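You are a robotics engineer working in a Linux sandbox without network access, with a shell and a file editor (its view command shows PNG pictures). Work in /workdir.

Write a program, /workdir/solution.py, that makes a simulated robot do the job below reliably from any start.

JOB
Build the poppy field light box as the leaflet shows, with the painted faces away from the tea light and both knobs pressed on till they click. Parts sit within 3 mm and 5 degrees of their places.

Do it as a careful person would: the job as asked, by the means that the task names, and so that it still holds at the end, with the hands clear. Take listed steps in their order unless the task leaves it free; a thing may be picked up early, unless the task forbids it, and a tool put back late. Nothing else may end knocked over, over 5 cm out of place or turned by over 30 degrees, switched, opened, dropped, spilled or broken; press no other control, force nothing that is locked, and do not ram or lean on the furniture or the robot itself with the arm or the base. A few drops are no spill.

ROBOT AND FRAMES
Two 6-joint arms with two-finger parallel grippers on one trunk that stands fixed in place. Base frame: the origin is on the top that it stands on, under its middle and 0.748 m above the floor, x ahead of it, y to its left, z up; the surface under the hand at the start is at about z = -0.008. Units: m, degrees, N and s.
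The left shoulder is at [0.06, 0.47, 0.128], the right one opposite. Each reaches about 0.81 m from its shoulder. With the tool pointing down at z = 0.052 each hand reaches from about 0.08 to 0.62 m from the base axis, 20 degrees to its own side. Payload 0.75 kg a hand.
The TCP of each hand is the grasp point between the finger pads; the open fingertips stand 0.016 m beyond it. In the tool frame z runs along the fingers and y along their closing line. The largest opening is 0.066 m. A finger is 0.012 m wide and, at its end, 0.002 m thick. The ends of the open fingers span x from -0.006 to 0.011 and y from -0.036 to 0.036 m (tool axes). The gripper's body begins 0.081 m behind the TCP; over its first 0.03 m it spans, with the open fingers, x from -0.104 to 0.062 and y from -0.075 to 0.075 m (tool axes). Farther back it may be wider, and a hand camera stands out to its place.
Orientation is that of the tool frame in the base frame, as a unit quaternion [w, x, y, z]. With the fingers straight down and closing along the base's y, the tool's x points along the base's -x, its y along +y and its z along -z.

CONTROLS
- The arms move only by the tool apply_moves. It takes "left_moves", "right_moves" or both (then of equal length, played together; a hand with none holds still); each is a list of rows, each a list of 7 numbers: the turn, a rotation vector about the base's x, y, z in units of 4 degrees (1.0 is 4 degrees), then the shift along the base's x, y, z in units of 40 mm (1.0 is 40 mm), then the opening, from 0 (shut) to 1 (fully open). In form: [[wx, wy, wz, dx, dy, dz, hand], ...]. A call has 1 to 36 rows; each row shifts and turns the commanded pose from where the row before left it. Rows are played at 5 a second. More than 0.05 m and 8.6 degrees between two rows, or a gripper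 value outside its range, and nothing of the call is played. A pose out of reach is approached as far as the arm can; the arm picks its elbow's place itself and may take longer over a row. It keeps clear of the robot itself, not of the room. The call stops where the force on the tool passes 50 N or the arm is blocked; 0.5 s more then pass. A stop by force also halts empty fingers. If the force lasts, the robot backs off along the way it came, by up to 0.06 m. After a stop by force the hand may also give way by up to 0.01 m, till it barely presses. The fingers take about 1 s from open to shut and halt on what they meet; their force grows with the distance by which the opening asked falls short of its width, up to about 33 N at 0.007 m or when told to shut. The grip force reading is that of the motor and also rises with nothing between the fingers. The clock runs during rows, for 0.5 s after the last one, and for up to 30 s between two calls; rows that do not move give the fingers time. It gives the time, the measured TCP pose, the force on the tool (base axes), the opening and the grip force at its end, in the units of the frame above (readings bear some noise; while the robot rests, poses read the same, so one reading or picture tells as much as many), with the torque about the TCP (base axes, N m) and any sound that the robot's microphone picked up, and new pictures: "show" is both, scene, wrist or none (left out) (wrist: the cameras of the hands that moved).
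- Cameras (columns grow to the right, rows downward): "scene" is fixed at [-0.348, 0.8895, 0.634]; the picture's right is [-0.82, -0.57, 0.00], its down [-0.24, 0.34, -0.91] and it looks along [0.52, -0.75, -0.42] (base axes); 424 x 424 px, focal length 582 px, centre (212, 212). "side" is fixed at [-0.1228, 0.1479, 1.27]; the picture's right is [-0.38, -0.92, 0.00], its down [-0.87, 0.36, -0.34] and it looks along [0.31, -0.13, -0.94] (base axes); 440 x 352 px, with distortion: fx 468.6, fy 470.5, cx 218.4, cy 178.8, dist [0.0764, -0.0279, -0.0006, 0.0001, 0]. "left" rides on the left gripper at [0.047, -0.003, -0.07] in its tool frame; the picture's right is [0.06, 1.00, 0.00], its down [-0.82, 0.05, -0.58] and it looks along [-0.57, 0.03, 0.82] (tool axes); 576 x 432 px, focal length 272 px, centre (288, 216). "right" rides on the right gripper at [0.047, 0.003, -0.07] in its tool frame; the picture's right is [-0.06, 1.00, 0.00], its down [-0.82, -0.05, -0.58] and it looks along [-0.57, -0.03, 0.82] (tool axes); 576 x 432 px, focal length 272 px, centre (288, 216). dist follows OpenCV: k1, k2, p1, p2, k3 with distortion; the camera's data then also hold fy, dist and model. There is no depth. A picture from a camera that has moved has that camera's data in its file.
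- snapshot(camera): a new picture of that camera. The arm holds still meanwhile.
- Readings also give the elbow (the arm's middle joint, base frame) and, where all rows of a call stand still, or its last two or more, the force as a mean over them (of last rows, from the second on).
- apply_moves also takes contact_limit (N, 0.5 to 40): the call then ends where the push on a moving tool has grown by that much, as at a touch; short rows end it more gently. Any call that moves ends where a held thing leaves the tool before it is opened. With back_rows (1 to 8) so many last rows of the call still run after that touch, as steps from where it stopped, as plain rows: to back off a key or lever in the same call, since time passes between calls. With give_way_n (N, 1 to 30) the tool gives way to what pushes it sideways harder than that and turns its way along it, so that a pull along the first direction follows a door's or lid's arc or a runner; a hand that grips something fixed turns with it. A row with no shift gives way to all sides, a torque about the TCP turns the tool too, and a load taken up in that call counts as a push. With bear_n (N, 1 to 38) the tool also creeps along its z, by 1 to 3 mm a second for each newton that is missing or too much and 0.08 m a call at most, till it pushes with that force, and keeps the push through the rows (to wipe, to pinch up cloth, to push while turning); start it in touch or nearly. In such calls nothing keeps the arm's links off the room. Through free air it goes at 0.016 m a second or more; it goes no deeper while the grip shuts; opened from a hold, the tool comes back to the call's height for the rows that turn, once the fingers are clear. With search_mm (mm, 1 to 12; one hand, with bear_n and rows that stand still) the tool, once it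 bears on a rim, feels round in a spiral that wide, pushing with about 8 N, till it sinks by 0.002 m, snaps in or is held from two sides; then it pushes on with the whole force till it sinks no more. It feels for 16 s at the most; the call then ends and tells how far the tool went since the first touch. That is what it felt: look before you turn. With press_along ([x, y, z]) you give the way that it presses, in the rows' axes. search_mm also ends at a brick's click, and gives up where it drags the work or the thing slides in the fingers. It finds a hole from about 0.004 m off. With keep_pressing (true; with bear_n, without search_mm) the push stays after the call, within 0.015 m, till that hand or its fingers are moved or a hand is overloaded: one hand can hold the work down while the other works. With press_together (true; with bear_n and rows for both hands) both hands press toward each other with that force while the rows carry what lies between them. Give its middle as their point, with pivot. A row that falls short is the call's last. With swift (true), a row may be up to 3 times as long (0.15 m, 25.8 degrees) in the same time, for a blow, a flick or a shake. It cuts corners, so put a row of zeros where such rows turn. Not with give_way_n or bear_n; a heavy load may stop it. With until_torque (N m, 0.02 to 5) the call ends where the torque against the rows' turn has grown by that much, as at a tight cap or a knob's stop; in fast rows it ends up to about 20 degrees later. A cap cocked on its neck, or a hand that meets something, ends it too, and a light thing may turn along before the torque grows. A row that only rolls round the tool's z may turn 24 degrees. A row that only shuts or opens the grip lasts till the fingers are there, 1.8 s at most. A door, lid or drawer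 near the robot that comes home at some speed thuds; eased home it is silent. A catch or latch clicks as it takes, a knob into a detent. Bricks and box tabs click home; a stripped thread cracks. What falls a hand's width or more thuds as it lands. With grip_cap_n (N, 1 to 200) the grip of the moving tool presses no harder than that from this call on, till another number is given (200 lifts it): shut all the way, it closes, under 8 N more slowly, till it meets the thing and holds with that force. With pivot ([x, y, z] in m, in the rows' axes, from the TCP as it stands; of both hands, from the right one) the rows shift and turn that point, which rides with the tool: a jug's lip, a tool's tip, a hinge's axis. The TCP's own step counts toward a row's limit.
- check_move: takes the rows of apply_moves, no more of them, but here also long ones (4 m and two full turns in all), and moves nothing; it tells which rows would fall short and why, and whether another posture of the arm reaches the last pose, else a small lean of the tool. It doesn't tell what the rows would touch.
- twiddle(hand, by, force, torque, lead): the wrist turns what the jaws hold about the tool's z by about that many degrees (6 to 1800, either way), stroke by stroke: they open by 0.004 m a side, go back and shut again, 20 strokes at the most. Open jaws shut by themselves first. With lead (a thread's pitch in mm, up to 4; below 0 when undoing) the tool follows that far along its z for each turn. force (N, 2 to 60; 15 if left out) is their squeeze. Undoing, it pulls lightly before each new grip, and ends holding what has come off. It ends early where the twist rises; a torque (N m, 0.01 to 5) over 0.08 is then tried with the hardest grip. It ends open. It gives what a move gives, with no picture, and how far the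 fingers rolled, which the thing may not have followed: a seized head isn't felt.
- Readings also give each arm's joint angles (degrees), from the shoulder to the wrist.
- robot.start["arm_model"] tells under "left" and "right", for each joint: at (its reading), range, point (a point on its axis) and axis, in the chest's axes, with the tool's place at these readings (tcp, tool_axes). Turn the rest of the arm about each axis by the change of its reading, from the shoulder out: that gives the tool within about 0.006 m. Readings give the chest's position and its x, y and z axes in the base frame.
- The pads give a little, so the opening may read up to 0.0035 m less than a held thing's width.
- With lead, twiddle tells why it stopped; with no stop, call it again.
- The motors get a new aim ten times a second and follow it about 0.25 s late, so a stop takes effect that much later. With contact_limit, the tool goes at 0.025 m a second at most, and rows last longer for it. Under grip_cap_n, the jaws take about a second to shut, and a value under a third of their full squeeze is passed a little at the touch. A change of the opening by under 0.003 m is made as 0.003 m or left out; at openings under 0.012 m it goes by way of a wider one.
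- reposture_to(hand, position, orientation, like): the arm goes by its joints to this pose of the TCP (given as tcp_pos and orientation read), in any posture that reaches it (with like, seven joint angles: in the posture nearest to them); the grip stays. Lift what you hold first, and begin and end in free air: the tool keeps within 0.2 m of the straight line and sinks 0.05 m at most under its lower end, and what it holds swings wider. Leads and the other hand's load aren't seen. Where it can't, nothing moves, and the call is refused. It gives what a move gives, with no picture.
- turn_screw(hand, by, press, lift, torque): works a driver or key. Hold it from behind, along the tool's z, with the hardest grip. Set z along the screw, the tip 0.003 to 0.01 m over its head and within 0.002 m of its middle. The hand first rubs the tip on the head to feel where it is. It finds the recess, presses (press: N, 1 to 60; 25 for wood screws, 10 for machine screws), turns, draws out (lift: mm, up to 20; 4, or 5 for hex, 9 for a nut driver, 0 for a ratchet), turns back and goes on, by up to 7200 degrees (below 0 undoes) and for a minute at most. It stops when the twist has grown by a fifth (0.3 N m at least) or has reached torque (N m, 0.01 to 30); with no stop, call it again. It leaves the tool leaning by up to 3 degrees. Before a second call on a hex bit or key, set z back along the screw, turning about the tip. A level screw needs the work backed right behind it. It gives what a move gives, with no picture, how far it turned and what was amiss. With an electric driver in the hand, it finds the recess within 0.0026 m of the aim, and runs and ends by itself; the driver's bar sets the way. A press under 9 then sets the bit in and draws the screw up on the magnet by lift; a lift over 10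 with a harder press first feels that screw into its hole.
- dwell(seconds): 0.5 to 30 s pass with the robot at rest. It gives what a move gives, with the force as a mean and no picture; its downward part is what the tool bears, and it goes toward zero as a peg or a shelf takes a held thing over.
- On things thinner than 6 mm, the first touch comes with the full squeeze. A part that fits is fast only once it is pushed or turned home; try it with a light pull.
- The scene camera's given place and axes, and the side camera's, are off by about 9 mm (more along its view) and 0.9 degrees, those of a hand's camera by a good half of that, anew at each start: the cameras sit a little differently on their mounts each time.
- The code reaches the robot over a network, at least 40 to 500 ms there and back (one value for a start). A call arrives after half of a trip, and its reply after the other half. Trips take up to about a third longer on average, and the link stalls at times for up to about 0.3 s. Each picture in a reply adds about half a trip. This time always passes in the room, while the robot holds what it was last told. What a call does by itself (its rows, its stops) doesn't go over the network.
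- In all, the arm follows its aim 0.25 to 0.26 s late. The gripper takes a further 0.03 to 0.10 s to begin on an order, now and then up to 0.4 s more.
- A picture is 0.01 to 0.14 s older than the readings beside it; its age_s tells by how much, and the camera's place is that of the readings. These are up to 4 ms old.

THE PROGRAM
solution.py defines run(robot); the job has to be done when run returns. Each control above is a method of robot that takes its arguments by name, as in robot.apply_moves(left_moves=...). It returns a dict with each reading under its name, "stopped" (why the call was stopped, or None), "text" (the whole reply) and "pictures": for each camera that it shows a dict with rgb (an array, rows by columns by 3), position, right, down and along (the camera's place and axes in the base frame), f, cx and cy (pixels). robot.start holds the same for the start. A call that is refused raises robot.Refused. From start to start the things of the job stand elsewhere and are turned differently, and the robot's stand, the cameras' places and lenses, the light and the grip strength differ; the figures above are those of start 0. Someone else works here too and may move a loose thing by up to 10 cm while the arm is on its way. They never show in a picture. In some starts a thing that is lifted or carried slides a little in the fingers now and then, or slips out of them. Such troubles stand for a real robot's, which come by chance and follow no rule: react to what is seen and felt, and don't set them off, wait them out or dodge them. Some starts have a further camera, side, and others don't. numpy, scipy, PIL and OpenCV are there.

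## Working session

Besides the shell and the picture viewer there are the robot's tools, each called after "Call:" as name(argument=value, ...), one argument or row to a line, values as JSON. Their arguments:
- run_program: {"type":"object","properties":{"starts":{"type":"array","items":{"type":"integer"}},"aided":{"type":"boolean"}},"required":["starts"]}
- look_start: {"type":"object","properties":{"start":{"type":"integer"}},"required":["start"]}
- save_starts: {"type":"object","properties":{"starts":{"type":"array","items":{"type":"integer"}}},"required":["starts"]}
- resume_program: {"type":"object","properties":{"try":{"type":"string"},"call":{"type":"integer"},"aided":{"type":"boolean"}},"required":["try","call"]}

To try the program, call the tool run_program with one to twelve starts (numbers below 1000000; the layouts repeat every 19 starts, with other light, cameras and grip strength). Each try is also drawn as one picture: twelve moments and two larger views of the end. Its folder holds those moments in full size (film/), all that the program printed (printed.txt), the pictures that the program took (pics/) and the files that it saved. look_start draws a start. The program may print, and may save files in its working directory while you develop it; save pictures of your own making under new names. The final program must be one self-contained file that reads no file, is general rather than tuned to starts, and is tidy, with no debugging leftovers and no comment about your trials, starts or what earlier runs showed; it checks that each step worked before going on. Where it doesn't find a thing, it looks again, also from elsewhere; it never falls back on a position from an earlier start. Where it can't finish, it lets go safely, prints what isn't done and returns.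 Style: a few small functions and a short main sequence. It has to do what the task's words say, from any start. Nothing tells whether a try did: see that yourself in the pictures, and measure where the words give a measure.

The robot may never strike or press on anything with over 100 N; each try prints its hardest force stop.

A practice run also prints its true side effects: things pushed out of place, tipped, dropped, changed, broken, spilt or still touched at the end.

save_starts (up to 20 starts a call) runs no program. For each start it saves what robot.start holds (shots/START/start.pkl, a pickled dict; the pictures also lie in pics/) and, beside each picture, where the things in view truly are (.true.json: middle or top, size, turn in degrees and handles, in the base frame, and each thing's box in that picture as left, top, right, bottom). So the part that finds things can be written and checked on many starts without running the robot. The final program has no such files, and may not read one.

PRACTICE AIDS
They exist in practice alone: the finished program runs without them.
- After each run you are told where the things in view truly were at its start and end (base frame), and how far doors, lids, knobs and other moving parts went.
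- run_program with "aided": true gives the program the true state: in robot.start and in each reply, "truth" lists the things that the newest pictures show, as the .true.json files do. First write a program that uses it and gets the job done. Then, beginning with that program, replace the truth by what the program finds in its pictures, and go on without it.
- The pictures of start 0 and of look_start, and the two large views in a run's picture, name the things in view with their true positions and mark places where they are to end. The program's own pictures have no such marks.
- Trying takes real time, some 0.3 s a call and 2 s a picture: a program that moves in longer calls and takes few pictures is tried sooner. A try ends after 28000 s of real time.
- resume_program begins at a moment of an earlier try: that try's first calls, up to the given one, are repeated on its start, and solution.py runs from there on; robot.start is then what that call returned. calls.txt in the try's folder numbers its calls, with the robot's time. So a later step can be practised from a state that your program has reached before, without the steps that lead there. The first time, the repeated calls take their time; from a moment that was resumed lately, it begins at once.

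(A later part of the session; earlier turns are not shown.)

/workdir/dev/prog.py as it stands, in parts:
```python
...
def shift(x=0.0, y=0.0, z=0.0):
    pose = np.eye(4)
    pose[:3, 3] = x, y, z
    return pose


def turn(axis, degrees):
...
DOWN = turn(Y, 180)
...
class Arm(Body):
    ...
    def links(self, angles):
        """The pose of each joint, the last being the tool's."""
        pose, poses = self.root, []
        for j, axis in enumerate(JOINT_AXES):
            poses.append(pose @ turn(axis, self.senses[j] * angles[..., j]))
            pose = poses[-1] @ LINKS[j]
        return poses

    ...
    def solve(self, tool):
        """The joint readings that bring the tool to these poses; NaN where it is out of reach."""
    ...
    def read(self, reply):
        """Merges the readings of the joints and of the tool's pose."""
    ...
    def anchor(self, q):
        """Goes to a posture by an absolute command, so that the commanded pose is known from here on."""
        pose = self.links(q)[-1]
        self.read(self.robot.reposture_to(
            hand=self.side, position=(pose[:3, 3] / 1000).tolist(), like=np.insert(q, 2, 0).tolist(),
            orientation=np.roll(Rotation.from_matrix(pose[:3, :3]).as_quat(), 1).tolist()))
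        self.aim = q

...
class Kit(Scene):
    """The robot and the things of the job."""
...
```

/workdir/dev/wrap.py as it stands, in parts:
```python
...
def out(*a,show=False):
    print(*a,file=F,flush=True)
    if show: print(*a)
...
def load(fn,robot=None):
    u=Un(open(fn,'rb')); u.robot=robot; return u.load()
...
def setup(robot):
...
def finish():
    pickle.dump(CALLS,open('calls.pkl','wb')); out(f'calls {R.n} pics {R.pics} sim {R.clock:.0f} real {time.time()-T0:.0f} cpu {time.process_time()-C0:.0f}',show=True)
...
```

Call:
run_program(
  starts=[0,4,5,7],
  aided=true,
)

```text
start 0: the program ran to its end; ended at 201 s after 52 calls; force stops 0; side effects: scene light is still touched; picture: runs/008_start0/film.png
truly, at the start (base frame, m): grooved base middle [0.262, 0.016, 0.055], turned -85.0 degrees; green grass panel middle [0.294, 0.231, 0.048], turned -85.0 degrees; red poppy panel middle [0.186, 0.221, 0.048], turned -85.0 degrees; yellow wheat panel middle [0.33, 0.234, 0.048], turned -85.0 degrees; purple hill panel middle [0.258, 0.227, 0.048], turned -85.0 degrees; blue sky panel middle [0.222, 0.224, 0.048], turned -85.0 degrees; side wall middle [0.358, -0.13, 0.042], turned -88.0 degrees; side wall middle [0.36, -0.182, 0.042], turned -88.0 degrees; case roof middle [0.225, -0.217, 0.01], turned -88.0 degrees; electric tea light middle [0.389, -0.266, 0.016], turned -88.0 degrees; dark wooden knob middle [0.353, -0.217, 0.007], turned 97.0 degrees; dark wooden knob middle [0.33, -0.295, 0.01], turned -88.0 degrees; light box leaflet middle [0.532, 0.031, 0.124], turned -89.0 degrees; cut-out board middle [0.258, 0.227, 0.001], turned -85.0 degrees; case parts board middle [0.293, -0.215, 0.0], turned -88.0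 degrees; yellow t-shirt middle [0.343, 0.463, 0.014], its own corners (two of the hem, then the upper outer ends) [[0.317, 0.414, -0.007], [0.285, 0.474, -0.007], [0.312, 0.51, -0.007], [0.414, 0.387, -0.007]], the middle of its top edge [0.334, 0.491, 0.022], 29% lying open
truly, at the end (base frame, m): grooved base middle [0.196, 0.027, 0.055], turned -85.0 degrees; green grass panel middle [0.294, 0.231, 0.048], turned -85.0 degrees; red poppy panel middle [0.186, 0.221, 0.048], turned -85.0 degrees; yellow wheat panel middle [0.33, 0.234, 0.048], turned -85.0 degrees; purple hill panel middle [0.258, 0.227, 0.048], turned -85.0 degrees; blue sky panel middle [0.222, 0.224, 0.048], turned -85.0 degrees; side wall middle [0.358, -0.13, 0.042], turned -88.0 degrees; side wall middle [0.36, -0.182, 0.042], turned -88.0 degrees; case roof middle [0.225, -0.217, 0.01], turned -88.0 degrees; electric tea light middle [0.312, 0.028, 0.17], turned 145.0 degrees; dark wooden knob middle [0.357, -0.216, 0.007], turned 32.0 degrees; dark wooden knob middle [0.33, -0.295, 0.01], turned -88.0 degrees; cut-out board middle [0.258, 0.227, 0.001], turned -85.0 degrees; light box leaflet middle [0.532, 0.031, 0.124], turned -89.0 degrees; case parts board middle [0.293, -0.215, 0.0], turned -88.0 degrees; yellow t-shirt middle [0.343, 0.463, 0.014], its own corners (two of the hem, then the upper outer ends) [[0.317, 0.414, -0.007], [0.285, 0.474, -0.007], [0.312, 0.51, -0.007], [0.414, 0.387, -0.007]], the middle of its top edge [0.334, 0.491, 0.022], 29% lying open
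e 1196, in fit
    measure(kit, arm, part, own=False)
    ~~~~~~~^^^^^^^^^^^^^^^^^^^^^^^^^^^
  File "/workdir/dev/wrap.py", line 39, in g
    r=f(*a,**k)
  File "/workdir/dev/prog.py", line 1161, in measure
    raise Trouble('the base is not where it was')
prog.Trouble: the base is not where it was

calls 52 pics 17 sim 201 real 192 cpu 25

start 4: the program ran to its end; ended at 204 s after 58 calls; force stops 0; side effects: scene light is still touched; picture: runs/008_start4/film.png
truly, at the start (base frame, m): grooved base middle [0.184, 0.004, 0.055], turned -167.0 degrees; green grass panel middle [0.294, 0.211, 0.048], turned -95.0 degrees; red poppy panel middle [0.186, 0.22, 0.048], turned -95.0 degrees; yellow wheat panel middle [0.33, 0.208, 0.048], turned -95.0 degrees; purple hill panel middle [0.258, 0.214, 0.048], turned -95.0 degrees; blue sky panel middle [0.222, 0.217, 0.048], turned -95.0 degrees; side wall middle [0.31, -0.164, 0.042], turned -95.0 degrees; side wall middle [0.306, -0.216, 0.042], turned -95.0 degrees; case roof middle [0.168, -0.235, 0.01], turned -95.0 degrees; electric tea light middle [0.338, -0.289, 0.016], turned 30.0 degrees; dark wooden knob middle [0.266, -0.289, 0.007], turned 160.0 degrees; dark wooden knob middle [0.26, -0.25, 0.007], turned 112.0 degrees; light box leaflet middle [0.499, -0.025, 0.124], turned -95.0 degrees; cut-out board middle [0.258, 0.214, 0.001], turned -95.0 degrees; case parts board middle [0.236, -0.24, 0.0], turned -95.0 degrees; yellow t-shirt middle [0.366, 0.426, 0.014], its own corners (two of the hem, then the upper outer ends) [[0.335, 0.381, -0.007], [0.31, 0.444, -0.007], [0.341, 0.476, -0.007], [0.427, 0.342, -0.007]], the middle of its top edge [0.361, 0.456, 0.022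], 29% lying open
truly, at the end (base frame, m): grooved base middle [0.184, 0.004, 0.055], turned -167.0 degrees; green grass panel middle [0.294, 0.211, 0.048], turned -95.0 degrees; red poppy panel middle [0.186, 0.22, 0.048], turned -95.0 degrees; yellow wheat panel middle [0.33, 0.208, 0.048], turned -95.0 degrees; purple hill panel middle [0.258, 0.214, 0.048], turned -95.0 degrees; blue sky panel middle [0.222, 0.217, 0.048], turned -95.0 degrees; side wall middle [0.31, -0.164, 0.042], turned -95.0 degrees; side wall middle [0.306, -0.216, 0.042], turned -95.0 degrees; case roof middle [0.168, -0.235, 0.01], turned -95.0 degrees; electric tea light middle [0.197, -0.048, 0.166], turned -31.0 degrees; dark wooden knob middle [0.266, -0.289, 0.007], turned 161.0 degrees; dark wooden knob middle [0.26, -0.25, 0.007], turned 112.0 degrees; cut-out board middle [0.258, 0.214, 0.001], turned -95.0 degrees; case parts board middle [0.236, -0.24, 0.0], turned -95.0 degrees; light box leaflet middle [0.499, -0.025, 0.124], turned -95.0 degrees; yellow t-shirt middle [0.366, 0.426, 0.014], its own corners (two of the hem, then the upper outer ends) [[0.335, 0.381, -0.007], [0.31, 0.444, -0.007], [0.341, 0.476, -0.007], [0.427, 0.342, -0.007]], the middle of its top edge [0.361, 0.456, 0.022], 29% lying open
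e 1196, in fit
    measure(kit, arm, part, own=False)
    ~~~~~~~^^^^^^^^^^^^^^^^^^^^^^^^^^^
  File "/workdir/dev/wrap.py", line 39, in g
    r=f(*a,**k)
  File "/workdir/dev/prog.py", line 1161, in measure
    raise Trouble('the base is not where it was')
prog.Trouble: the base is not where it was

calls 58 pics 17 sim 204 real 191 cpu 26

start 5: the program ran to its end; ended at 41 s after 13 calls; force stops 0; side effects: none; picture: runs/008_start5/film.png
truly, at the start (base frame, m): grooved base middle [0.315, 0.007, 0.057], turned 88.0 degrees; green grass panel middle [0.317, 0.227, 0.05], turned -90.0 degrees; red poppy panel middle [0.209, 0.228, 0.05], turned -90.0 degrees; yellow wheat panel middle [0.353, 0.227, 0.05], turned -90.0 degrees; purple hill panel middle [0.281, 0.227, 0.05], turned -90.0 degrees; blue sky panel middle [0.245, 0.228, 0.05], turned -90.0 degrees; side wall middle [0.367, -0.143, 0.045], turned -90.0 degrees; side wall middle [0.367, -0.195, 0.045], turned -90.0 degrees; case roof middle [0.231, -0.224, 0.013], turned -90.0 degrees; electric tea light middle [0.393, -0.28, 0.019], turned -90.0 degrees; dark wooden knob middle [0.333, -0.253, 0.013], turned -90.0 degrees; dark wooden knob middle [0.333, -0.307, 0.013], turned -90.0 degrees; case parts board middle [0.299, -0.225, 0.002], turned -90.0 degrees; cut-out board middle [0.281, 0.227, 0.003], turned -90.0 degrees; light box leaflet middle [0.547, -0.005, 0.127], turned -90.0 degrees; napkin middle [0.395, -0.436, 0.022], its own corners [[0.411, -0.357, -0.003], [0.492, -0.486, 0.002], [0.359, -0.538, -0.005], [0.264, -0.39, -0.005]], 31% lying open
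truly, at the end (base frame, m): grooved base middle [0.315, 0.007, 0.057], turned 88.0 degrees; green grass panel middle [0.317, 0.227, 0.05], turned -90.0 degrees; red poppy panel middle [0.209, 0.228, 0.05], turned -90.0 degrees; yellow wheat panel middle [0.353, 0.227, 0.05], turned -90.0 degrees; purple hill panel middle [0.281, 0.227, 0.05], turned -90.0 degrees; blue sky panel middle [0.245, 0.228, 0.05], turned -90.0 degrees; side wall middle [0.367, -0.143, 0.045], turned -90.0 degrees; side wall middle [0.367, -0.195, 0.045], turned -90.0 degrees; case roof middle [0.231, -0.224, 0.013], turned -90.0 degrees; electric tea light middle [0.393, -0.28, 0.019], turned -90.0 degrees; dark wooden knob middle [0.333, -0.253, 0.013], turned -90.0 degrees; dark wooden knob middle [0.333, -0.307, 0.013], turned -90.0 degrees; cut-out board middle [0.281, 0.227, 0.003], turned -90.0 degrees; yellow t-shirt middle [0.376, 0.45, 0.017], its own corners (two of the hem, then the upper outer ends) [[0.348, 0.403, -0.004], [0.318, 0.463, -0.004], [0.347, 0.498, -0.005], [0.443, 0.371, -0.005]], the middle of its top edge [0.368, 0.479, 0.024], 29% lying open; case parts board middle [0.299, -0.225, 0.002], turned -90.0 degrees; light box leaflet middle [0.547, -0.005, 0.127], turned -90.0 degrees
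^^^^^^^^^^^^^^^^^^^^^
  File "/workdir/dev/prog.py", line 908, in study
    view = look(arm, target, lambda view: information(view, bodies), **where)
  File "/workdir/dev/prog.py", line 826, in look
    raise Trouble(f'no place for the {arm.side} camera')
prog.Trouble: no place for the right camera

calls 13 pics 4 sim 41 real 38 cpu 5

start 7: the program ran to its end; ended at 660 s after 278 calls; force stops 0; side effects: scene grass is still touched; picture: runs/008_start7/film.png
truly, at the start (base frame, m): grooved base middle [0.224, 0.042, 0.053], turned -13.0 degrees; green grass panel middle [0.251, 0.258, 0.046], turned -89.0 degrees; red poppy panel middle [0.143, 0.255, 0.046], turned -89.0 degrees; yellow wheat panel middle [0.287, 0.259, 0.046], turned -89.0 degrees; purple hill panel middle [0.215, 0.257, 0.046], turned -89.0 degrees; blue sky panel middle [0.179, 0.256, 0.046], turned -89.0 degrees; side wall middle [0.321, -0.132, 0.04], turned -88.0 degrees; side wall middle [0.323, -0.184, 0.04], turned -88.0 degrees; case roof middle [0.188, -0.219, 0.009], turned -88.0 degrees; electric tea light middle [0.343, -0.285, 0.015], turned -173.0 degrees; dark wooden knob middle [0.273, -0.229, 0.006], turned -176.0 degrees; dark wooden knob middle [0.294, -0.297, 0.009], turned -88.0 degrees; light box leaflet middle [0.49, 0.031, 0.123], turned -88.0 degrees; case parts board middle [0.256, -0.217, -0.002], turned -88.0 degrees; cut-out board middle [0.215, 0.257, -0.001], turned -89.0 degrees; napkin middle [0.361, -0.424, 0.018], its own corners [[0.374, -0.344, -0.008], [0.462, -0.469, -0.003], [0.331, -0.527, -0.01], [0.229, -0.384, -0.009]], 31% lying open
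truly, at the end (base frame, m): grooved base middle [0.224, 0.042, 0.053], turned -13.0 degrees; green grass panel middle [0.209, -0.022, 0.062], turned -12.0 degrees; red poppy panel middle [0.213, -0.002, 0.048], turned -12.0 degrees; yellow wheat panel middle [0.218, 0.018, 0.048], turned -13.0 degrees; purple hill panel middle [0.222, 0.037, 0.048], turned -12.0 degrees; blue sky panel middle [0.226, 0.057, 0.048], turned -13.0 degrees; side wall middle [0.321, -0.132, 0.04], turned -88.0 degrees; side wall middle [0.323, -0.184, 0.04], turned -88.0 degrees; case roof middle [0.188, -0.219, 0.009], turned -88.0 degrees; electric tea light middle [0.235, 0.094, 0.017], turned 173.0 degrees; dark wooden knob middle [0.272, -0.233, 0.005], turned -110.0 degrees; dark wooden knob middle [0.294, -0.297, 0.009], turned -88.0 degrees; case parts board middle [0.256, -0.217, -0.002], turned -88.0 degrees; light box leaflet middle [0.49, 0.031, 0.123], turned -88.0 degrees; cut-out board middle [0.215, 0.257, -0.001], turned -88.0 degrees; napkin middle [0.361, -0.424, 0.018], its own corners [[0.374, -0.344, -0.008], [0.462, -0.469, -0.003], [0.331, -0.527, -0.01], [0.229, -0.384, -0.009]], 31% lying open
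kdir/dev/prog.py", line 1199, in fit
    measure(kit, arm, part)
    ~~~~~~~^^^^^^^^^^^^^^^^
  File "/workdir/dev/wrap.py", line 39, in g
    r=f(*a,**k)
  File "/workdir/dev/prog.py", line 1161, in measure
    raise Trouble('the base is not where it was')
prog.Trouble: the base is not where it was

calls 278 pics 57 sim 660 real 698 cpu 41
```

```bash
cd /workdir; for s in 7; do echo == $s; sed -n '/STEP 0/,/Traceback/p' runs/008_start$s/dev.txt | cut -c1-150 | grep -v "travel"; done; for s in 4 5; do echo == $s; sed -n '1,/Traceback/p' runs/008_start$s/dev.txt | cut -c1-150 | tail -14; done
```

```text
== 7
STEP 0 c44 tea light
PLAN c44 tea light right tilt 20/20 base [ 0. 54. 10.]
  ev039 c46 r  BAD tea light [ 349.3 -285.6    6. ] yaw 1.7 tilt 0.0 match 0.02 on table n [76] 0.1s
  ev040 c48 r  ok  base [229.5  41.5   0. ] yaw -12.5 tilt 0.0 match 0.85 on table n [286] 0.2s
  ev041 c48 r  ok  parts board [ 262.1 -217.3    0. ] yaw -87.5 tilt 0.0 match 0.97 on table n [166] 0.0s
  ev042 c48 r  ok  panel rack [220.  256.6  -0. ] yaw -88.5 tilt 0.0 match 0.72 on table n [139] 0.0s
  ev043 c48 r G4 ok  tea light [ 351.  -222.4    6. ] yaw -0.5 tilt 0.0 match 0.84 on table n [74] 0.2s
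  TROUBLE 48 the tea light had moved
PLAN c48 tea light right tilt 20/20 base [ 0. 54. 10.]
  ev044 c50 r  ok  tea light [ 350.5 -223.4    6. ] yaw -0.8 tilt 0.0 match 0.53 on table n [75] 0.1s
  settle 0.60 in 0
  settle 0.82 in 3
 squeeze c56 0 -> 36.3 F 6.9
  ev045 c62 l  ok  tea light [ 3.6 -0.1 24.1] yaw -80.6 tilt 160.8 match 0.87 on right tool n [47] 0.1s
  ev046 c62 l  ok  base [229.   41.4   0. ] yaw -12.5 tilt 0.0 match 0.91 on table n [476] 0.1s
 measure c62 in base [  1.4  56.2 153.7] in tool [ 3.5 -0.1 24.1]
  settle 0.61 in 1
 lower c64 h11.0 stays -1.7 rel [ 0.  -0.4  9.3] [ 0.2 -0.2 -0.4]
  ev047 c66 l+r  ok  tea light [ 4.   0.4 23.8] yaw -80.6 tilt 160.6 match 0.88 on right tool n [41, 69] 0.3s
  ev048 c66 l+r  ok  base [228.9  41.4   0. ] yaw -12.5 tilt 0.0 match 0.84 on table n [292, 94] 0.1s
 measure c66 in base [-0.2 53.  19.3] in tool [ 3.9  0.4 23.9]
  settle 0.25 in 1
 lower c68 h8.5 stays -0.5 rel [-0.2  0.   8. ] [-0.3  0.1  0.2]
 lower c69 h1.0 stays 0.4 rel [-0.4 -0.6  1.4] [-0.1  0.1  0.1]
 lower c70 h0.0 stays 0.2 rel [-0.  -0.9  0.2] [-0.2  0.  -0.4]
  ev049 c71 l  ok  tea light [ 4.3  0.4 24.4] yaw -80.6 tilt 160.1 match 0.88 on right tool n [30] 0.1s
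  ev050 c71 l  ok  base [228.9  41.4   0. ] yaw -12.5 tilt 0.0 match 0.86 on table n [278] 0.1s
 measure c71 in base [-0.1 53.   9.6] in tool [ 4.3  0.4 24.4]
 squeeze c72 45 -> 45.3 F 0.0
  ev051 c75 l  ok  tea light [ 0.2 54.   8.7] yaw -0.0 tilt 0.2 match 0.93 on base n [60] 0.1s
STEP 1 c76 blue panel
PLAN c76 blue panel left tilt 10/10 base [ 0. 15.  8.]
  ev052 c78 l  ok  blue panel [  0.2 -35.6   5.8] yaw -0.0 tilt 0.3 match 0.96 on panel rack n [53] 0.1s
  settle 1.24 in 0
  settle 0.50 in 3
 squeeze c84 0 -> 3.0 F 31.2
  ev053 c90 r  ok  blue panel [  5.3   0.5 103. ] yaw -179.9 tilt 171.4 match 0.97 on left tool n [77] 0.1s
  ev054 c90 r  ok  base [228.7  41.4   0. ] yaw -12.6 tilt 0.0 match 0.89 on table n [295] 0.1s
 measure c90 in base [  0.5  17.6 159.7] in tool [  5.1   0.5 103. ]
  settle 0.77 in 3
 lower c94 h17.0 stays -2.0 rel [-0.1  0.3 15. ] [-0.  -0.1 -0.2]
  ev055 c96 r+l  ok  blue panel [  5.5  -0.2 103.4] yaw 179.9 tilt 171.3 match 0.95 on left tool n [106, 65] 0.3s
  ev056 c96 r+l  ok  base [228.7  41.4   0. ] yaw -12.5 tilt 0.0 match 0.89 on table n [211, 143] 0.1s
 measure c96 in base [-0.6 14.1 22.9] in tool [  5.5  -0.2 103.5]
  settle 0.35 in 7
 lower c104 h14.5 stays -0.2 rel [ 0.  -0.  14.3] [-0.1  0.3 -0.2]
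 lower c105 h7.0 stays 1.0 rel [-1.5  0.5  8. ] [-0.   0.2 -0.2]
 lower c106 h0.3 stays 4.1 rel [-1.1 -0.4  4.4] [-0.3  0.  -0. ]
  ev057 c107 r  ok  blue panel [ 13.3   0.1 103.9] yaw 179.9 tilt 175.7 match 0.81 on left tool n [80] 0.1s
  ev058 c107 r  ok  base [228.8  41.4   0. ] yaw -12.6 tilt 0.0 match 0.87 on table n [211] 0.1s
 measure c107 in base [-8.9 15.  13.2] in tool [ 13.3   0.1 103.9]
  settle 0.20 in 2
 lower c111 h17.0 stays 0.0 rel [-0.1  0.1 17. ] [ 0.1 -0.2  0. ]
  ev059 c113 r+l  ok  blue panel [ 13.6  -0.1 104.1] yaw 179.9 tilt 176.4 match 0.89 on left tool n [106, 67] 0.3s
  ev060 c113 r+l  ok  base [228.8  41.4   0. ] yaw -12.6 tilt 0.0 match 0.90 on table n [221, 147] 0.1s
 measure c113 in base [-0.5 15.  24.8] in tool [ 13.6  -0.1 104.1]
  settle 1.12 in 7
 lower c121 h14.5 stays -2.2 rel [ 0.1 -0.8 12.3] [-0.2 -0.5  0. ]
 lower c122 h7.0 stays 0.1 rel [0.2 1.1 7.1] [-0.   0.1  0.2]
 lower c123 h0.3 stays 2.5 rel [0.5 0.3 2.8] [-0.1  0.   0.2]
  ev061 c124 r  ok  blue panel [ 21.6   0.1 102.4] yaw 179.8 tilt 178.9 match 0.78 on left tool n [84] 0.1s
  ev062 c124 r  ok  base [228.8  41.4   0. ] yaw -12.6 tilt 0.0 match 0.87 on table n [212] 0.1s
 measure c124 in base [-7.4 15.5 13. ] in tool [ 21.6   0.1 102.5]
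  settle 0.84 in 1
 lower c127 h17.0 stays 0.0 rel [-0.6  0.2 17. ] [-0.1  0.1  0.3]
  ev063 c129 r+l  ok  blue panel [ 21.8  -0.2 102.7] yaw 179.9 tilt 178.4 match 0.89 on left tool n [107, 66] 0.3s
  ev064 c129 r+l  ok  base [228.9  41.4   0. ] yaw -12.5 tilt 0.0 match 0.90 on table n [224, 159] 0.1s
 measure c129 in base [-0.9 15.  24.9] in tool [ 21.6  -0.1 102.5]
  settle 0.38 in 7
 lower c137 h14.5 stays -0.6 rel [-0.3 -0.1 13.9] [ 0.  -0.2  0. ]
 lower c138 h7.0 stays 1.2 rel [0.3 0.3 8.2] [-0.1  0.   0. ]
 lower c139 h0.3 stays 0.8 rel [0.4 0.  1.1] [0.  0.1 0.1]
  ev065 c140 r  ok  blue panel [ 21.4  -0.  102.2] yaw 179.8 tilt 179.0 match 0.81 on left tool n [84] 0.1s
  ev066 c140 r  ok  base [228.9  41.4   0. ] yaw -12.6 tilt 0.0 match 0.89 on table n [211] 0.1s
 measure c140 in base [ 0.7 15.1  9.5] in tool [ 21.3  -0.  102.2]
 squeeze c141 11 -> 10.8 F 0.0
  ev067 c144 r  ok  blue panel [-0.5 15.3  7.9] yaw -0.1 tilt 0.0 match 0.93 on base n [95] 0.1s
STEP 2 c145 purple panel
PLAN c145 purple panel left tilt 10/10 base [ 0. -5.  8.]
  ev068 c148 l  ok  purple panel [ 0.3 -0.6  6. ] yaw 0.1 tilt 0.4 match 0.99 on panel rack n [63] 0.1s
  settle 0.75 in 0
  settle 0.44 in 0
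 squeeze c151 0 -> 3.0 F 31.4
  ev069 c157 r  ok  purple panel [-17.1  -0.1  98.2] yaw 180.0 tilt 170.6 match 0.96 on left tool n [104] 0.1s
  ev070 c157 r  ok  base [228.8  41.2   0. ] yaw -12.6 tilt 0.0 match 0.84 on table n [356] 0.1s
 measure c157 in base [  0.3  -2.9 156.7] in tool [-17.    0.1  97.5]
  settle 0.74 in 1
 lower c159 h17.0 stays -1.6 rel [-0.4 -0.3 15.4] [0.4 0.3 0.2]
  ev071 c161 r+l  ok  purple panel [-16.5  -0.2  98.5] yaw 180.0 tilt 170.3 match 0.91 on left tool n [108, 81] 0.3s
  ev072 c161 r+l  ok  base [229.   41.2   0. ] yaw -12.5 tilt 0.0 match 0.88 on table n [313, 112] 0.1s
 measure c161 in base [-1.1 -5.8 22.6] in tool [-16.9  -0.2  98.4]
  settle 1.70 in 7
 lower c169 h14.5 stays -0.9 rel [ 1.5 -0.7 13.6] [-0.3 -0.4  0. ]
 lower c170 h7.0 stays -0.2 rel [-0.3  0.6  6.8] [0.1 0.1 0.1]
 lower c171 h0.3 stays 1.1 rel [0.1 0.5 1.4] [0.1 0.  0.2]
  ev073 c172 r  ok  purple panel [-16.4  -0.3  98.6] yaw 179.9 tilt 170.0 match 0.84 on left tool n [78] 0.2s
  ev074 c172 r  ok  base [229.   41.2   0. ] yaw -12.5 tilt 0.0 match 0.85 on table n [313] 0.1s
 measure c172 in base [-0.4 -4.6  9.3] in tool [-16.4  -0.3  98.6]
 squeeze c173 11 -> 10.8 F 0.1
  ev075 c176 r  ok  purple panel [ 0.1 -5.   9. ] yaw 0.1 tilt 0.1 match 0.79 on base n [92] 0.2s
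STEP 3 c177 yellow panel
PLAN c177 yellow panel left tilt 0/0 base [  0. -25.   8.]
  ev076 c180 l  ok  yellow panel [-0.5 71.6  6.2] yaw -0.0 tilt 0.2 match 0.94 on panel rack n [59] 0.1s
  settle 0.80 in 0
  settle 0.83 in 3
 squeeze c186 0 -> 3.0 F 30.7
  ev077 c192 r  ok  yellow panel [ -1.    0.  101.9] yaw -0.0 tilt 178.8 match 0.94 on left tool n [94] 0.2s
  ev078 c192 r  ok  base [228.6  41.2   0. ] yaw -12.5 tilt 0.0 match 0.85 on table n [251] 0.1s
 measure c192 in base [  1.1 -25.9 158.8] in tool [ -0.8  -0.  101.4]
  settle 0.53 in 2
 lower c195 h17.0 stays -1.8 rel [-0.1  0.1 15.2] [ 0.4 -0.1  0. ]
  ev079 c197 r+l  ok  yellow panel [ -1.3  -0.  101.5] yaw -0.0 tilt 179.1 match 0.91 on left tool n [104, 76] 0.2s
  ev080 c197 r+l  ok  base [228.7  41.6   0. ] yaw -12.5 tilt 0.0 match 0.88 on table n [211, 90] 0.1s
 measure c197 in base [ -0.6 -25.5  23.1] in tool [ -1.4  -0.  101.6]
  settle 0.45 in 7
 lower c205 h14.5 stays -1.2 rel [ 0.1 -0.  13.3] [-0.3  0.2 -0.2]
 lower c206 h7.0 stays 0.3 rel [0.4 0.1 7.3] [-0.1 -0.1 -0. ]
 lower c207 h0.3 stays 0.4 rel [0.6 0.  0.7] [-0.2 -0.1 -0.1]
  ev081 c208 r  ok  yellow panel [ -1.5  -0.1 101.4] yaw -0.0 tilt 179.0 match 0.91 on left tool n [81] 0.1s
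  ev082 c208 r  ok  base [228.6  41.6   0. ] yaw -12.5 tilt 0.0 match 0.85 on table n [223] 0.1s
 measure c208 in base [  0.5 -24.9   8.8] in tool [ -1.5  -0.  101.4]
 squeeze c209 11 -> 10.8 F 0.2
  ev083 c212 r  ok  yellow panel [  0.3 -24.8   8. ] yaw -0.1 tilt 0.1 match 0.91 on base n [93] 0.1s
STEP 4 c213 red panel
PLAN c213 red panel left tilt 20/20 base [  0. -45.   8.]
  ev084 c216 l  ok  red panel [  0.  -70.6   5.9] yaw 0.1 tilt 0.8 match 0.94 on panel rack n [68] 0.1s
  settle 0.46 in 2
  settle 0.33 in 3
 squeeze c224 0 -> 3.0 F 30.8
  ev085 c231 r  ok  red panel [-24.2   0.4  97.2] yaw 179.9 tilt 165.3 match 0.87 on left tool n [114] 0.1s
  ev086 c231 r  ok  base [228.5  41.6   0. ] yaw -12.7 tilt 0.0 match 0.83 on table n [296] 0.1s
 measure c231 in base [ -6.4 -43.   97.8] in tool [-24.4   0.3  97.3]
  settle 0.94 in 4
 lower c236 h17.0 stays 2.5 rel [ 0.5  0.  19.5] [-0.7 -0.3 -0.3]
  ev087 c238 r+l  ok  red panel [-22.9  -0.1  97.6] yaw 179.9 tilt 166.0 match 0.96 on left tool n [116, 83] 0.2s
  ev088 c238 r+l  ok  base [228.6  41.6   0. ] yaw -12.7 tilt 0.0 match 0.83 on table n [257, 89] 0.1s
 measure c238 in base [ -1.2 -45.5  27.6] in tool [-23.1  -0.1  97.7]
  settle 0.40 in 7
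 lower c246 h14.5 stays -1.4 rel [-0.1  0.1 13.1] [ 0.3 -0.   0.1]
 lower c247 h7.0 stays 1.7 rel [-0.9  1.8  8.7] [0.2 0.3 0.1]
 lower c248 h0.3 stays 0.4 rel [-0.9  2.   0.7] [0.4 0.1 0.1]
  ev089 c249 r  ok  red panel [-23.6  -0.5  97.5] yaw 179.9 tilt 165.6 match 0.89 on left tool n [83] 0.1s
  ev090 c249 r  ok  base [228.6  41.6   0. ] yaw -12.7 tilt 0.0 match 0.82 on table n [251] 0.1s
 measure c249 in base [ -0.3 -43.3   8.7] in tool [-23.6  -0.5  97.6]
 squeeze c250 11 -> 10.8 F 0.1
  ev091 c253 r  ok  red panel [ -0.6 -44.7   8.2] yaw 0.0 tilt 0.8 match 0.97 on base n [95] 0.1s
STEP 5 c254 green panel
PLAN c254 green panel left tilt 0/0 base [  0. -65.   8.]
  ev092 c258 l  ok  green panel [-0.1 36.7  6.1] yaw 0.1 tilt 0.4 match 0.97 on panel rack n [60] 0.1s
  settle 0.67 in 0
  settle 0.57 in 1
 squeeze c262 0 -> 3.0 F 30.9
  ev093 c270 r  ok  green panel [  1.4  -0.5 101.5] yaw 0.1 tilt 179.8 match 0.97 on left tool n [102] 0.1s
  ev094 c270 r  ok  base [228.7  41.6   0. ] yaw -12.6 tilt 0.0 match 0.85 on table n [123] 0.1s
 measure c270 in base [  0.2 -64.4 135.6] in tool [  1.4  -0.5 101.1]
  settle 0.73 in 5
 lower c276 h17.0 stays -2.4 rel [ 0.2 -0.  14.6] [-0.1 -0.2  0.1]
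  ev095 c278 r+l  ok  green panel [  0.4  -0.1 101.8] yaw 0.0 tilt 179.8 match 0.96 on left tool n [83, 74] 0.3s
  ev096 c278 r+l  BAD base [228.7  41.6   0. ] yaw -12.6 tilt 0.0 match 0.14 on table n [95, 33] 0.1s
  ev097 c278 r+l  BAD base [228.7  41.6   0. ] yaw -12.6 tilt 0.0 match 0.14 on table n [95, 33] 0.1s
  TROUBLE 278 the base is not where it was
Traceback (most recent call last):
== 4
STEP 0 c43 tea light
PLAN c43 tea light right tilt 0/0 base [ 0. 54. 10.]
  travel c44 right [ 35.   4. 116.  -4.  62.  34.] err [ 0.   1.  -0.4  0.3  0.2  0.2]
  ev036 c45 r  ok  tea light [ 342.4 -285.7    6. ] yaw -5.7 tilt 0.0 match 0.82 on table n [74] 0.1s
  settle 1.02 in 1
  settle 1.09 in 3
 squeeze c52 0 -> 36.6 F 5.3
  travel c56 right [ 73.  19.  76.  -5.  87. 136.] err [-0.1  0.6 -0.6 -0.1  0.6  0.1]
  travel c57 left [ 63.  -1. 124.  44.  30. -69.] err [ 0.2  0.8 -0.  -0.6  0.9  0.2]
  ev037 c58 l  ok  tea light [-9.   1.2 16.9] yaw 180.0 tilt 177.8 match 0.89 on right tool n [52] 0.2s
  ev038 c58 l  BAD base [187.3   8.1  -0. ] yaw -166.8 tilt 0.0 match 0.39 on table n [353] 0.1s
  ev039 c58 l  BAD base [187.3   8.1  -0. ] yaw -166.8 tilt 0.0 match 0.55 on table n [353] 0.1s
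  TROUBLE 58 the base is not where it was
Traceback (most recent call last):
== 5
  travel c2 left [ 38. -15.  99.  -0.  97.   3.] err [ 0.1  0.3  0.5 -0.2 -0.2  0.1]
  travel c4 right [ 38. -15.  99.  -0.  97.   3.] err [-0.1  0.2  0.5 -0.2  0.3 -0.1]
  travel c5 right [72.  5. 80. -0. 94.  7.] err [ 0.3  1.1 -0.3 -0.  -0.6  0.3]
  ev001 c6 r G36 ok  base [320.2   3.1   0. ] yaw 91.0 tilt 0.0 match 0.92 on table n [488] 3.8s
  travel c7 right [ 79.  23.  81. -44.  71. -96.] err [-0.2 -0.1  1.   0.4 -0.4 -0.2]
  ev002 c8 r  ok  base [330.1   3.9  -0. ] yaw 87.0 tilt 0.0 match 0.98 on table n [378] 0.2s
  travel c10 right [67. 29. 58. -6. 90. 53.] err [ 0.  -0.1 -0.3 -0.1  0.7  0.1]
  ev003 c11 r  ok  base [335.8   0.3  -0. ] yaw 86.5 tilt 0.0 match 0.97 on table n [402] 0.2s
  travel c12 right [ 71.  18.  66. -11.  89.  52.] err [-0.1 -0.1 -0.5 -0.1  0.  -0.6]
  ev004 c13 r  ok  base [334.2  -0.   -0. ] yaw 86.7 tilt 0.0 match 0.97 on table n [432] 0.2s
  ev005 c13 r G1 ok  leaflet [478.6  -1.5   0. ] yaw -96.6 tilt 0.0 match 0.67 on table n [104] 0.1s
  TROUBLE 13 no place for the right camera
Traceback (most recent call last):
```

```bash
cd /workdir/dev; cat > joints.py <<'EOF'
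from wrap import *
import glob
def series(run,s):
    calls=pickle.load(open(run+'/calls.pkl','rb')); kit,_,start=load(glob.glob(run+'/state*.pkl')[0])
    arm=getattr(kit,s); arm.local=np.zeros(6); arm.tool.local=np.eye(4); cmd=None; res=[]
    for n,name,kw,o in calls:
        aims=[]
        if name=='reposture_to' and kw['hand']==s:
            cmd=shift(*np.multiply(kw['position'],1000)); cmd[:3,:3]=Rotation.from_quat(np.roll(kw['orientation'],-1)).as_matrix(); aims=[cmd.copy()]
        elif name=='apply_moves' and s+'_moves' in kw and cmd is not None:
            for r in kw[s+'_moves']:
                cmd[:3,:3]=Rotation.from_rotvec(np.array(r[:3])*4,degrees=True).as_matrix()@cmd[:3,:3]; cmd[:3,3]+=np.array(r[3:6])*40; aims.append(cmd.copy())
        else: continue
        arm.read(o); res.append((n,arm.solve(np.array(aims)),arm.q,o))
    return arm,res
if __name__=='__main__':
    arm,res=series('/workdir/runs/'+sys.argv[1],sys.argv[2]); a,b=map(int,sys.argv[3:5])
    for (n0,A0,q0,_),(n,A,q,o) in zip(res,res[1:]):
        if a<=n<=b: print(n,len(A),'dAim',' '.join('%5.2f'%v for v in A[-1]-A0[-1]),' dq',' '.join('%5.2f'%v for v in q-q0),' lead',' '.join('%5.2f'%v for v in A[-1]-q))
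    print(q)
EOF
python joints.py 008_start7 left 91 139;  python joints.py 008_start7 left 158 171; python joints.py 008_start7 left 232 248
```

```text
91 19 dAim  1.15 -2.64 31.05 -1.68 -28.93 -2.93  dq  0.76 -2.45 30.15 -1.26 -28.82 -2.55  lead  0.24 -0.49 -0.06 -0.20  0.02  0.01
92 2 dAim  0.00 -1.08 -0.00 -0.10  0.84 -0.26  dq  0.01 -0.03  0.36 -0.22  0.20 -0.04  lead  0.22 -1.54 -0.42 -0.08  0.66 -0.22
93 2 dAim  0.00 -0.39  0.00  0.25 -0.86 -0.22  dq  0.00  0.00  0.03  0.01 -0.28 -0.28  lead  0.22 -1.94 -0.45  0.15  0.08 -0.16
94 2 dAim  0.00 -0.29  0.00  0.05  0.00 -0.00  dq  0.04 -0.21 -0.01 -0.02  0.02 -0.13  lead  0.18 -2.03 -0.44  0.22  0.06 -0.03
97 2 dAim -0.38  1.74 -0.92 -0.45  0.95  0.28  dq -0.12  0.01 -0.31 -0.18  0.49  0.19  lead -0.09 -0.29 -1.05 -0.06  0.52  0.06
98 2 dAim  0.00  0.19  0.00  0.40 -0.61 -0.41  dq -0.03  0.28 -0.22  0.28 -0.23 -0.20  lead -0.06 -0.38 -0.83  0.07  0.14 -0.15
99 2 dAim  0.00  0.11  0.00 -0.24  0.71  0.00  dq  0.00  0.06 -0.03 -0.07  0.20  0.01  lead -0.06 -0.33 -0.81 -0.11  0.64 -0.16
100 2 dAim  0.00  0.00 -0.00 -0.00  0.12  0.00  dq  0.01  0.01  0.01 -0.11  0.19  0.01  lead -0.06 -0.34 -0.82  0.00  0.57 -0.17
101 2 dAim  0.00  0.00  0.00  0.16 -0.52  0.00  dq -0.06  0.04  0.01 -0.02  0.08 -0.08  lead -0.01 -0.37 -0.83  0.17 -0.03 -0.09
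102 2 dAim  0.00  0.00  0.00  0.15 -0.13  0.00  dq -0.00  0.07 -0.02 -0.00 -0.02 -0.00  lead -0.00 -0.44 -0.80  0.32 -0.14 -0.09
103 2 dAim  0.00  0.00  0.00  0.14 -0.11 -0.00  dq  0.02  0.02 -0.00  0.30 -0.56 -0.23  lead -0.02 -0.46 -0.80  0.16  0.31  0.14
104 2 dAim  0.00  0.00  0.00 -0.40  0.70  0.18  dq -0.00 -0.04  0.02 -0.14  0.39  0.02  lead -0.02 -0.42 -0.82 -0.10  0.61  0.31
105 4 dAim  0.41  0.23  1.90 -0.21 -1.81  0.21  dq  0.16 -0.06  1.31 -0.06 -1.30  0.07  lead  0.23 -0.13 -0.23 -0.24  0.10  0.45
106 3 dAim  0.00  0.31  0.80  0.02 -1.10 -0.13  dq -0.02  0.05  0.60  0.07 -0.92  0.00  lead  0.25  0.13 -0.03 -0.30 -0.09  0.32
108 4 dAim  0.00 -2.64 -2.58  0.00  2.80  0.20  dq  0.10 -0.54 -1.56 -0.18  2.14  0.31  lead  0.15 -1.97 -1.06 -0.12  0.57  0.20
109 3 dAim  1.39 -1.89  3.45 -3.21 -3.87  1.70  dq  1.30 -1.80  2.31 -3.10 -2.99  1.41  lead  0.24 -2.07  0.09 -0.23 -0.31  0.49
110 2 dAim  0.00  0.00  0.00 -0.11 -0.28  0.23  dq  0.03 -0.14  0.37 -0.19 -0.57  0.51  lead  0.21 -1.93 -0.28 -0.15 -0.01  0.21
111 2 dAim  0.00 -0.22  0.00  0.00 -0.21 -0.54  dq  0.12 -0.11 -0.01 -0.16 -0.13 -0.03  lead  0.09 -2.04 -0.27  0.01 -0.09 -0.29
114 2 dAim  0.34 -0.11  0.91 -0.53 -0.71  0.69  dq  0.39 -0.26  0.91 -0.55 -0.83  0.53  lead  0.04 -1.90 -0.27  0.04  0.03 -0.13
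115 2 dAim  0.00 -0.11  0.00 -0.15 -0.23 -0.28  dq -0.02 -0.07  0.00 -0.15 -0.29 -0.10  lead  0.05 -1.93 -0.28  0.04  0.09 -0.31
116 2 dAim  0.00  0.00  0.00  0.23  0.55  0.00  dq  0.03 -0.14  0.17  0.21  0.41 -0.43  lead  0.02 -1.79 -0.45  0.06  0.22  0.12
117 2 dAim  0.00  0.00  0.00 -0.24 -0.68  0.25  dq -0.03 -0.01 -0.01 -0.07 -0.12  0.42  lead  0.05 -1.79 -0.44 -0.12 -0.34 -0.05
118 2 dAim  0.00  0.00  0.00 -0.06 -0.29  0.00  dq  0.03 -0.19  0.13 -0.39 -0.87  0.10  lead  0.01 -1.60 -0.57  0.21  0.24 -0.15
119 2 dAim  0.00  1.40  0.00  0.23  0.42 -0.24  dq -0.03  0.02  0.01  0.33  0.20 -0.47  lead  0.05 -0.22 -0.59  0.10  0.46  0.08
120 2 dAim  0.00  0.09  0.00  0.00  0.12  0.29  dq  0.02  0.15 -0.01 -0.05  0.28  0.34  lead  0.03 -0.29 -0.57  0.15  0.30  0.02
121 2 dAim  0.00 -0.00  0.00  0.00 -0.29  0.00  dq -0.01  0.13  0.13  0.06 -0.48  0.04  lead  0.03 -0.42 -0.70  0.09  0.49 -0.01
122 3 dAim -0.37  0.72  0.66  0.31 -0.43 -0.38  dq -0.39  0.50  0.30  0.35 -0.26 -0.32  lead  0.05 -0.20 -0.34  0.05  0.32 -0.07
123 3 dAim  0.20  0.33  0.80 -0.09 -1.12 -0.05  dq  0.06  0.21  0.48 -0.02 -0.83  0.01  lead  0.20 -0.09 -0.02 -0.02  0.03 -0.14
125 4 dAim  0.00 -2.42 -2.62 -0.00  2.56  0.25  dq  0.21 -0.57 -1.51  0.01  2.20  0.08  lead -0.01 -1.93 -1.13 -0.03  0.39  0.03
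126 3 dAim  1.62 -2.14  3.92 -3.70 -4.03  2.28  dq  1.39 -2.13  3.09 -3.55 -3.73  1.82  lead  0.21 -1.94 -0.31 -0.18  0.09  0.49
127 2 dAim  0.00  0.00  0.00  0.00 -0.30  0.17  dq  0.12 -0.13  0.08 -0.14 -0.28  0.71  lead  0.10 -1.81 -0.39 -0.04  0.07 -0.06
130 2 dAim  0.35  1.60  0.43 -0.64 -0.51  0.24  dq  0.39 -0.00  0.50 -0.81 -0.69  0.11  lead  0.05 -0.21 -0.46  0.14  0.25  0.07
131 2 dAim -0.00  0.00 -0.00  0.09  0.00  0.22  dq -0.00  0.01 -0.00  0.18 -0.02  0.19  lead  0.05 -0.22 -0.45  0.05  0.27  0.10
132 2 dAim  0.00  0.00  0.00 -0.15  0.00  0.00  dq -0.01  0.03  0.02  0.02 -0.00  0.05  lead  0.06 -0.25 -0.47 -0.12  0.27  0.05
133 2 dAim  0.00 -1.75  0.00 -0.10 -0.00  0.00  dq  0.02 -0.00 -0.00 -0.09 -0.02  0.02  lead  0.05 -1.99 -0.47 -0.13  0.28  0.04
134 2 dAim  0.00  0.00  0.00 -0.05  0.00  0.00  dq  0.00  0.00  0.00  0.00  0.00  0.00  lead  0.05 -1.99 -0.47 -0.18  0.28  0.04
135 2 dAim  0.00  0.00  0.00 -0.05  0.00  0.00  dq  0.00  0.00  0.00  0.00  0.00  0.00  lead  0.05 -1.99 -0.47 -0.23  0.28  0.04
136 2 dAim  0.00 -0.00  0.00 -0.05  0.00  0.00  dq -0.00 -0.00  0.01 -0.00  0.00 -0.00  lead  0.05 -1.99 -0.48 -0.28  0.28  0.04
137 2 dAim  0.00  0.00 -0.00 -0.04  0.00  0.00  dq  0.00  0.00  0.00  0.00  0.00  0.00  lead  0.05 -1.99 -0.48 -0.32  0.28  0.04
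138 4 dAim -0.31  2.16  0.78  0.55 -1.14 -0.29  dq -0.23  0.27  0.71  0.22 -0.98 -0.28  lead -0.03 -0.10 -0.41  0.00  0.12  0.03
139 3 dAim  0.20  0.35  0.78 -0.39 -1.13  0.18  dq  0.02  0.51  0.59 -0.03 -1.01  0.09  lead  0.15 -0.26 -0.22 -0.36  0.00  0.13
[  73.1    34.19   61.81   -1.03   85.7  -118.4 ]
158 19 dAim  0.35 -2.05 29.46 -1.23 -27.51 -3.48  dq  0.34 -1.50 28.02 -0.75 -26.93 -2.79  lead  0.23 -0.46 -0.25  0.06 -0.05 -0.06
159 2 dAim  0.00 -1.35  0.00 -0.07  0.60 -0.25  dq  0.04  0.01  0.12 -0.02  0.12 -0.09  lead  0.19 -1.82 -0.37  0.01  0.43 -0.22
162 2 dAim -0.42 -0.05  0.20  0.55 -0.53 -0.37  dq  0.00 -0.01  0.09 -0.01 -0.02 -0.59  lead -0.23 -1.85 -0.26  0.58 -0.08  0.00
163 2 dAim  0.00  0.00  0.00 -0.79 -0.07  0.81  dq -0.24  0.02 -0.01  0.01 -0.08  0.48  lead  0.01 -1.87 -0.25 -0.22 -0.07  0.33
164 2 dAim  0.00  0.00  0.00  0.85  0.00 -0.61  dq  0.00 -0.13  0.28  0.47 -0.21 -0.63  lead  0.01 -1.74 -0.53  0.17  0.14  0.35
165 2 dAim  0.00 -0.18 -0.00 -0.73  0.00  0.34  dq -0.02 -0.30  0.22 -0.62 -0.19  0.40  lead  0.03 -1.61 -0.75  0.05  0.33  0.29
166 2 dAim  0.00  1.29  0.00  0.51  0.00 -0.19  dq -0.02  0.00 -0.03  0.54  0.04 -0.15  lead  0.05 -0.33 -0.72  0.02  0.29  0.25
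167 2 dAim  0.00  0.07  0.00 -0.26  0.00 -0.00  dq -0.01  0.04  0.02 -0.07  0.13  0.00  lead  0.06 -0.30 -0.74 -0.17  0.16  0.25
168 2 dAim  0.00  0.00  0.00 -0.11 -0.38  0.00  dq  0.02  0.07 -0.02 -0.24  0.01  0.02  lead  0.04 -0.38 -0.72 -0.04 -0.22  0.23
169 2 dAim  0.00  0.00  0.00  0.19 -0.13 -0.00  dq -0.00  0.06  0.02 -0.06 -0.49 -0.01  lead  0.04 -0.44 -0.74  0.21  0.14  0.24
170 4 dAim  0.00  0.62  0.99  0.09 -0.60 -0.07  dq  0.00  0.53  0.50  0.12 -0.41 -0.04  lead  0.04 -0.35 -0.25  0.18 -0.05  0.21
171 3 dAim  0.00  0.31  0.80 -0.00 -1.10 -0.17  dq -0.01  0.23  0.68  0.00 -0.99 -0.00  lead  0.06 -0.26 -0.14  0.18 -0.17  0.04
[  73.1    34.19   61.81   -1.03   85.7  -118.4 ]
232 12 dAim  2.46 -6.79 24.62 -6.04 -21.25 -4.64  dq  2.41 -5.75 24.22 -5.72 -21.12 -4.41  lead  0.18 -1.43 -0.37 -0.26 -0.08  0.11
233 2 dAim -0.85 -0.63  0.00  0.00 -0.32  0.54  dq -0.37 -0.29  0.41 -0.32 -0.70  0.33  lead -0.31 -1.78 -0.78  0.06  0.30  0.32
234 2 dAim  0.00 -0.48  0.00  0.31  0.00 -0.47  dq -0.04 -0.14  0.09  0.01  0.02 -0.01  lead -0.27 -2.12 -0.87  0.36  0.28 -0.14
235 2 dAim  0.00 -0.49 -0.00  0.26  0.00 -0.26  dq -0.12 -0.81 -0.01  0.21  0.04 -0.18  lead -0.15 -1.81 -0.85  0.41  0.24 -0.22
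236 2 dAim -0.00  1.39  0.00  0.27  0.00 -0.23  dq  0.00 -0.00  0.00  0.20  0.03 -0.53  lead -0.16 -0.42 -0.86  0.48  0.21  0.08
239 2 dAim  0.67  0.78 -1.05 -1.42  0.24  1.02  dq  0.22  0.98 -1.39 -0.84  0.42  0.79  lead  0.30 -0.62 -0.52 -0.09  0.03  0.31
240 2 dAim -0.00  0.00  0.82  0.83  0.00 -0.37  dq  0.03  0.01  0.39  0.60 -0.12 -0.39  lead  0.27 -0.63 -0.09  0.14  0.15  0.33
241 2 dAim  0.00 -0.00  0.20 -0.68  0.00  0.35  dq  0.05 -0.00  0.01 -0.54 -0.01  0.13  lead  0.22 -0.63  0.10 -0.00  0.16  0.56
242 2 dAim  0.00  0.00  0.18  0.29 -0.00  0.21  dq  0.03  0.00  0.29 -0.03  0.10  0.65  lead  0.19 -0.63 -0.00  0.32  0.06  0.12
243 2 dAim  0.00  0.00 -0.81  0.04  0.00 -0.30  dq  0.03  0.10 -0.41  0.08 -0.11 -0.41  lead  0.16 -0.73 -0.41  0.28  0.17  0.22
244 2 dAim  0.00  0.20  0.00 -0.37  0.32  0.20  dq  0.01 -0.02  0.11 -0.08  0.04  0.16  lead  0.16 -0.50 -0.51 -0.00  0.45  0.26
245 2 dAim  0.00  0.00  0.00  0.00  0.13  0.00  dq  0.01  0.00  0.31 -0.03  0.02 -0.00  lead  0.14 -0.51 -0.82  0.02  0.57  0.26
246 2 dAim -0.00 -1.49 -0.00 -0.00 -0.53 -0.16  dq  0.01  0.00 -0.01 -0.02 -0.12  0.00  lead  0.13 -2.00 -0.81  0.04  0.16  0.10
247 4 dAim -0.49 -0.02  2.14  0.38 -1.38 -0.43  dq -0.19 -0.22  1.29  0.24 -0.91 -0.34  lead -0.16 -1.79  0.05  0.18 -0.31  0.02
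248 4 dAim  0.52  1.61  0.94 -0.27 -1.12 -0.22  dq  0.13  0.23  1.11 -0.24 -1.30 -0.09  lead  0.23 -0.42 -0.11  0.14 -0.13 -0.11
[  73.1    34.19   61.81   -1.03   85.7  -118.4 ]
```

```bash
cd /workdir; cp solution.py dev/sol_wrap.py; cat > solution.py <<'EOF'
import sys; sys.path.insert(0,'/workdir/dev')
from wrap import *
def both(R,kit,aimsL,aimsR):
    kw={}
    for arm,aims in zip(kit.arms,(aimsL,aimsR)):
        poses=arm.links(np.array([arm.aim,*aims]))[-1]
        turns=Rotation.from_matrix(poses[1:,:3,:3]@poses[:-1,:3,:3].swapaxes(1,2)).as_rotvec(degrees=True)
        kw[arm.side+'_moves']=np.c_[turns/4,np.diff(poses[:,:3,3],axis=0)/40,np.ones(len(aims))].tolist(); arm.aim=aims[-1]
    o=R.apply_moves(**kw)
    for arm in kit.arms: arm.read(o)
def run(robot):
    R=setup(robot); kit=Kit(R); rng=np.random.default_rng(1)
    kit.right.anchor(kit.right.solve(shift(300,-250,260)@DOWN)); kit.left.anchor(kit.left.solve(shift(250,40,260)@turn(Z,40)@DOWN))
    q0=[a.aim for a in kit.arms]; play=np.array([0.2,0.85,0.45,0.25,0.3,0.28]); res={}
    o=np.ones(6)
    P={'step.5':[play*2+.5]*2+[0*o]*2,'step-.5':[-play*2-.5]*2+[0*o]*2,'step1.2':[play*2+1.2]*2+[0*o]*2,
       'ramp':[(play*2+1)*s for s in (1,1,.8,.6,.4,.2,0,0)],
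       'dith1':[(play*1.5+.3)*s for s in (1,-.9,.8,-.7,.6,-.5,.4,-.3,.2,-.1,0)],
       'dith2':[(play*1.3+.1)*s for s in (1,1,-.9,-.9,.75,.75,-.6,-.6,.45,.45,-.3,-.3,.15,0)],
       'dith3':[(play*2.5+.3)*s for s in (1,-1,1,-.8,.6,-.4,.2,0)],
       'dith4':[(play*1.5+.1)*s for s in (1,-1,1,-1,1,-1,.5,0)],
       'plain':[0*o]*2}
    for name,pat in P.items():
        res[name]=[]
        for i in range(14):
            t=[q+rng.uniform(-.35,.35,6) for q in q0]
            both(R,kit,*[[x+p for p in pat] for x in t]); res[name].append([a.aim-a.q for a in kit.arms])
        d=np.array(res[name])
        for k in range(2): out(f'{name:8}','LR'[k],'mean',d[:,k].mean(0),'sd',d[:,k].std(0))
    finish()
EOF
```

```text
(no output)
```

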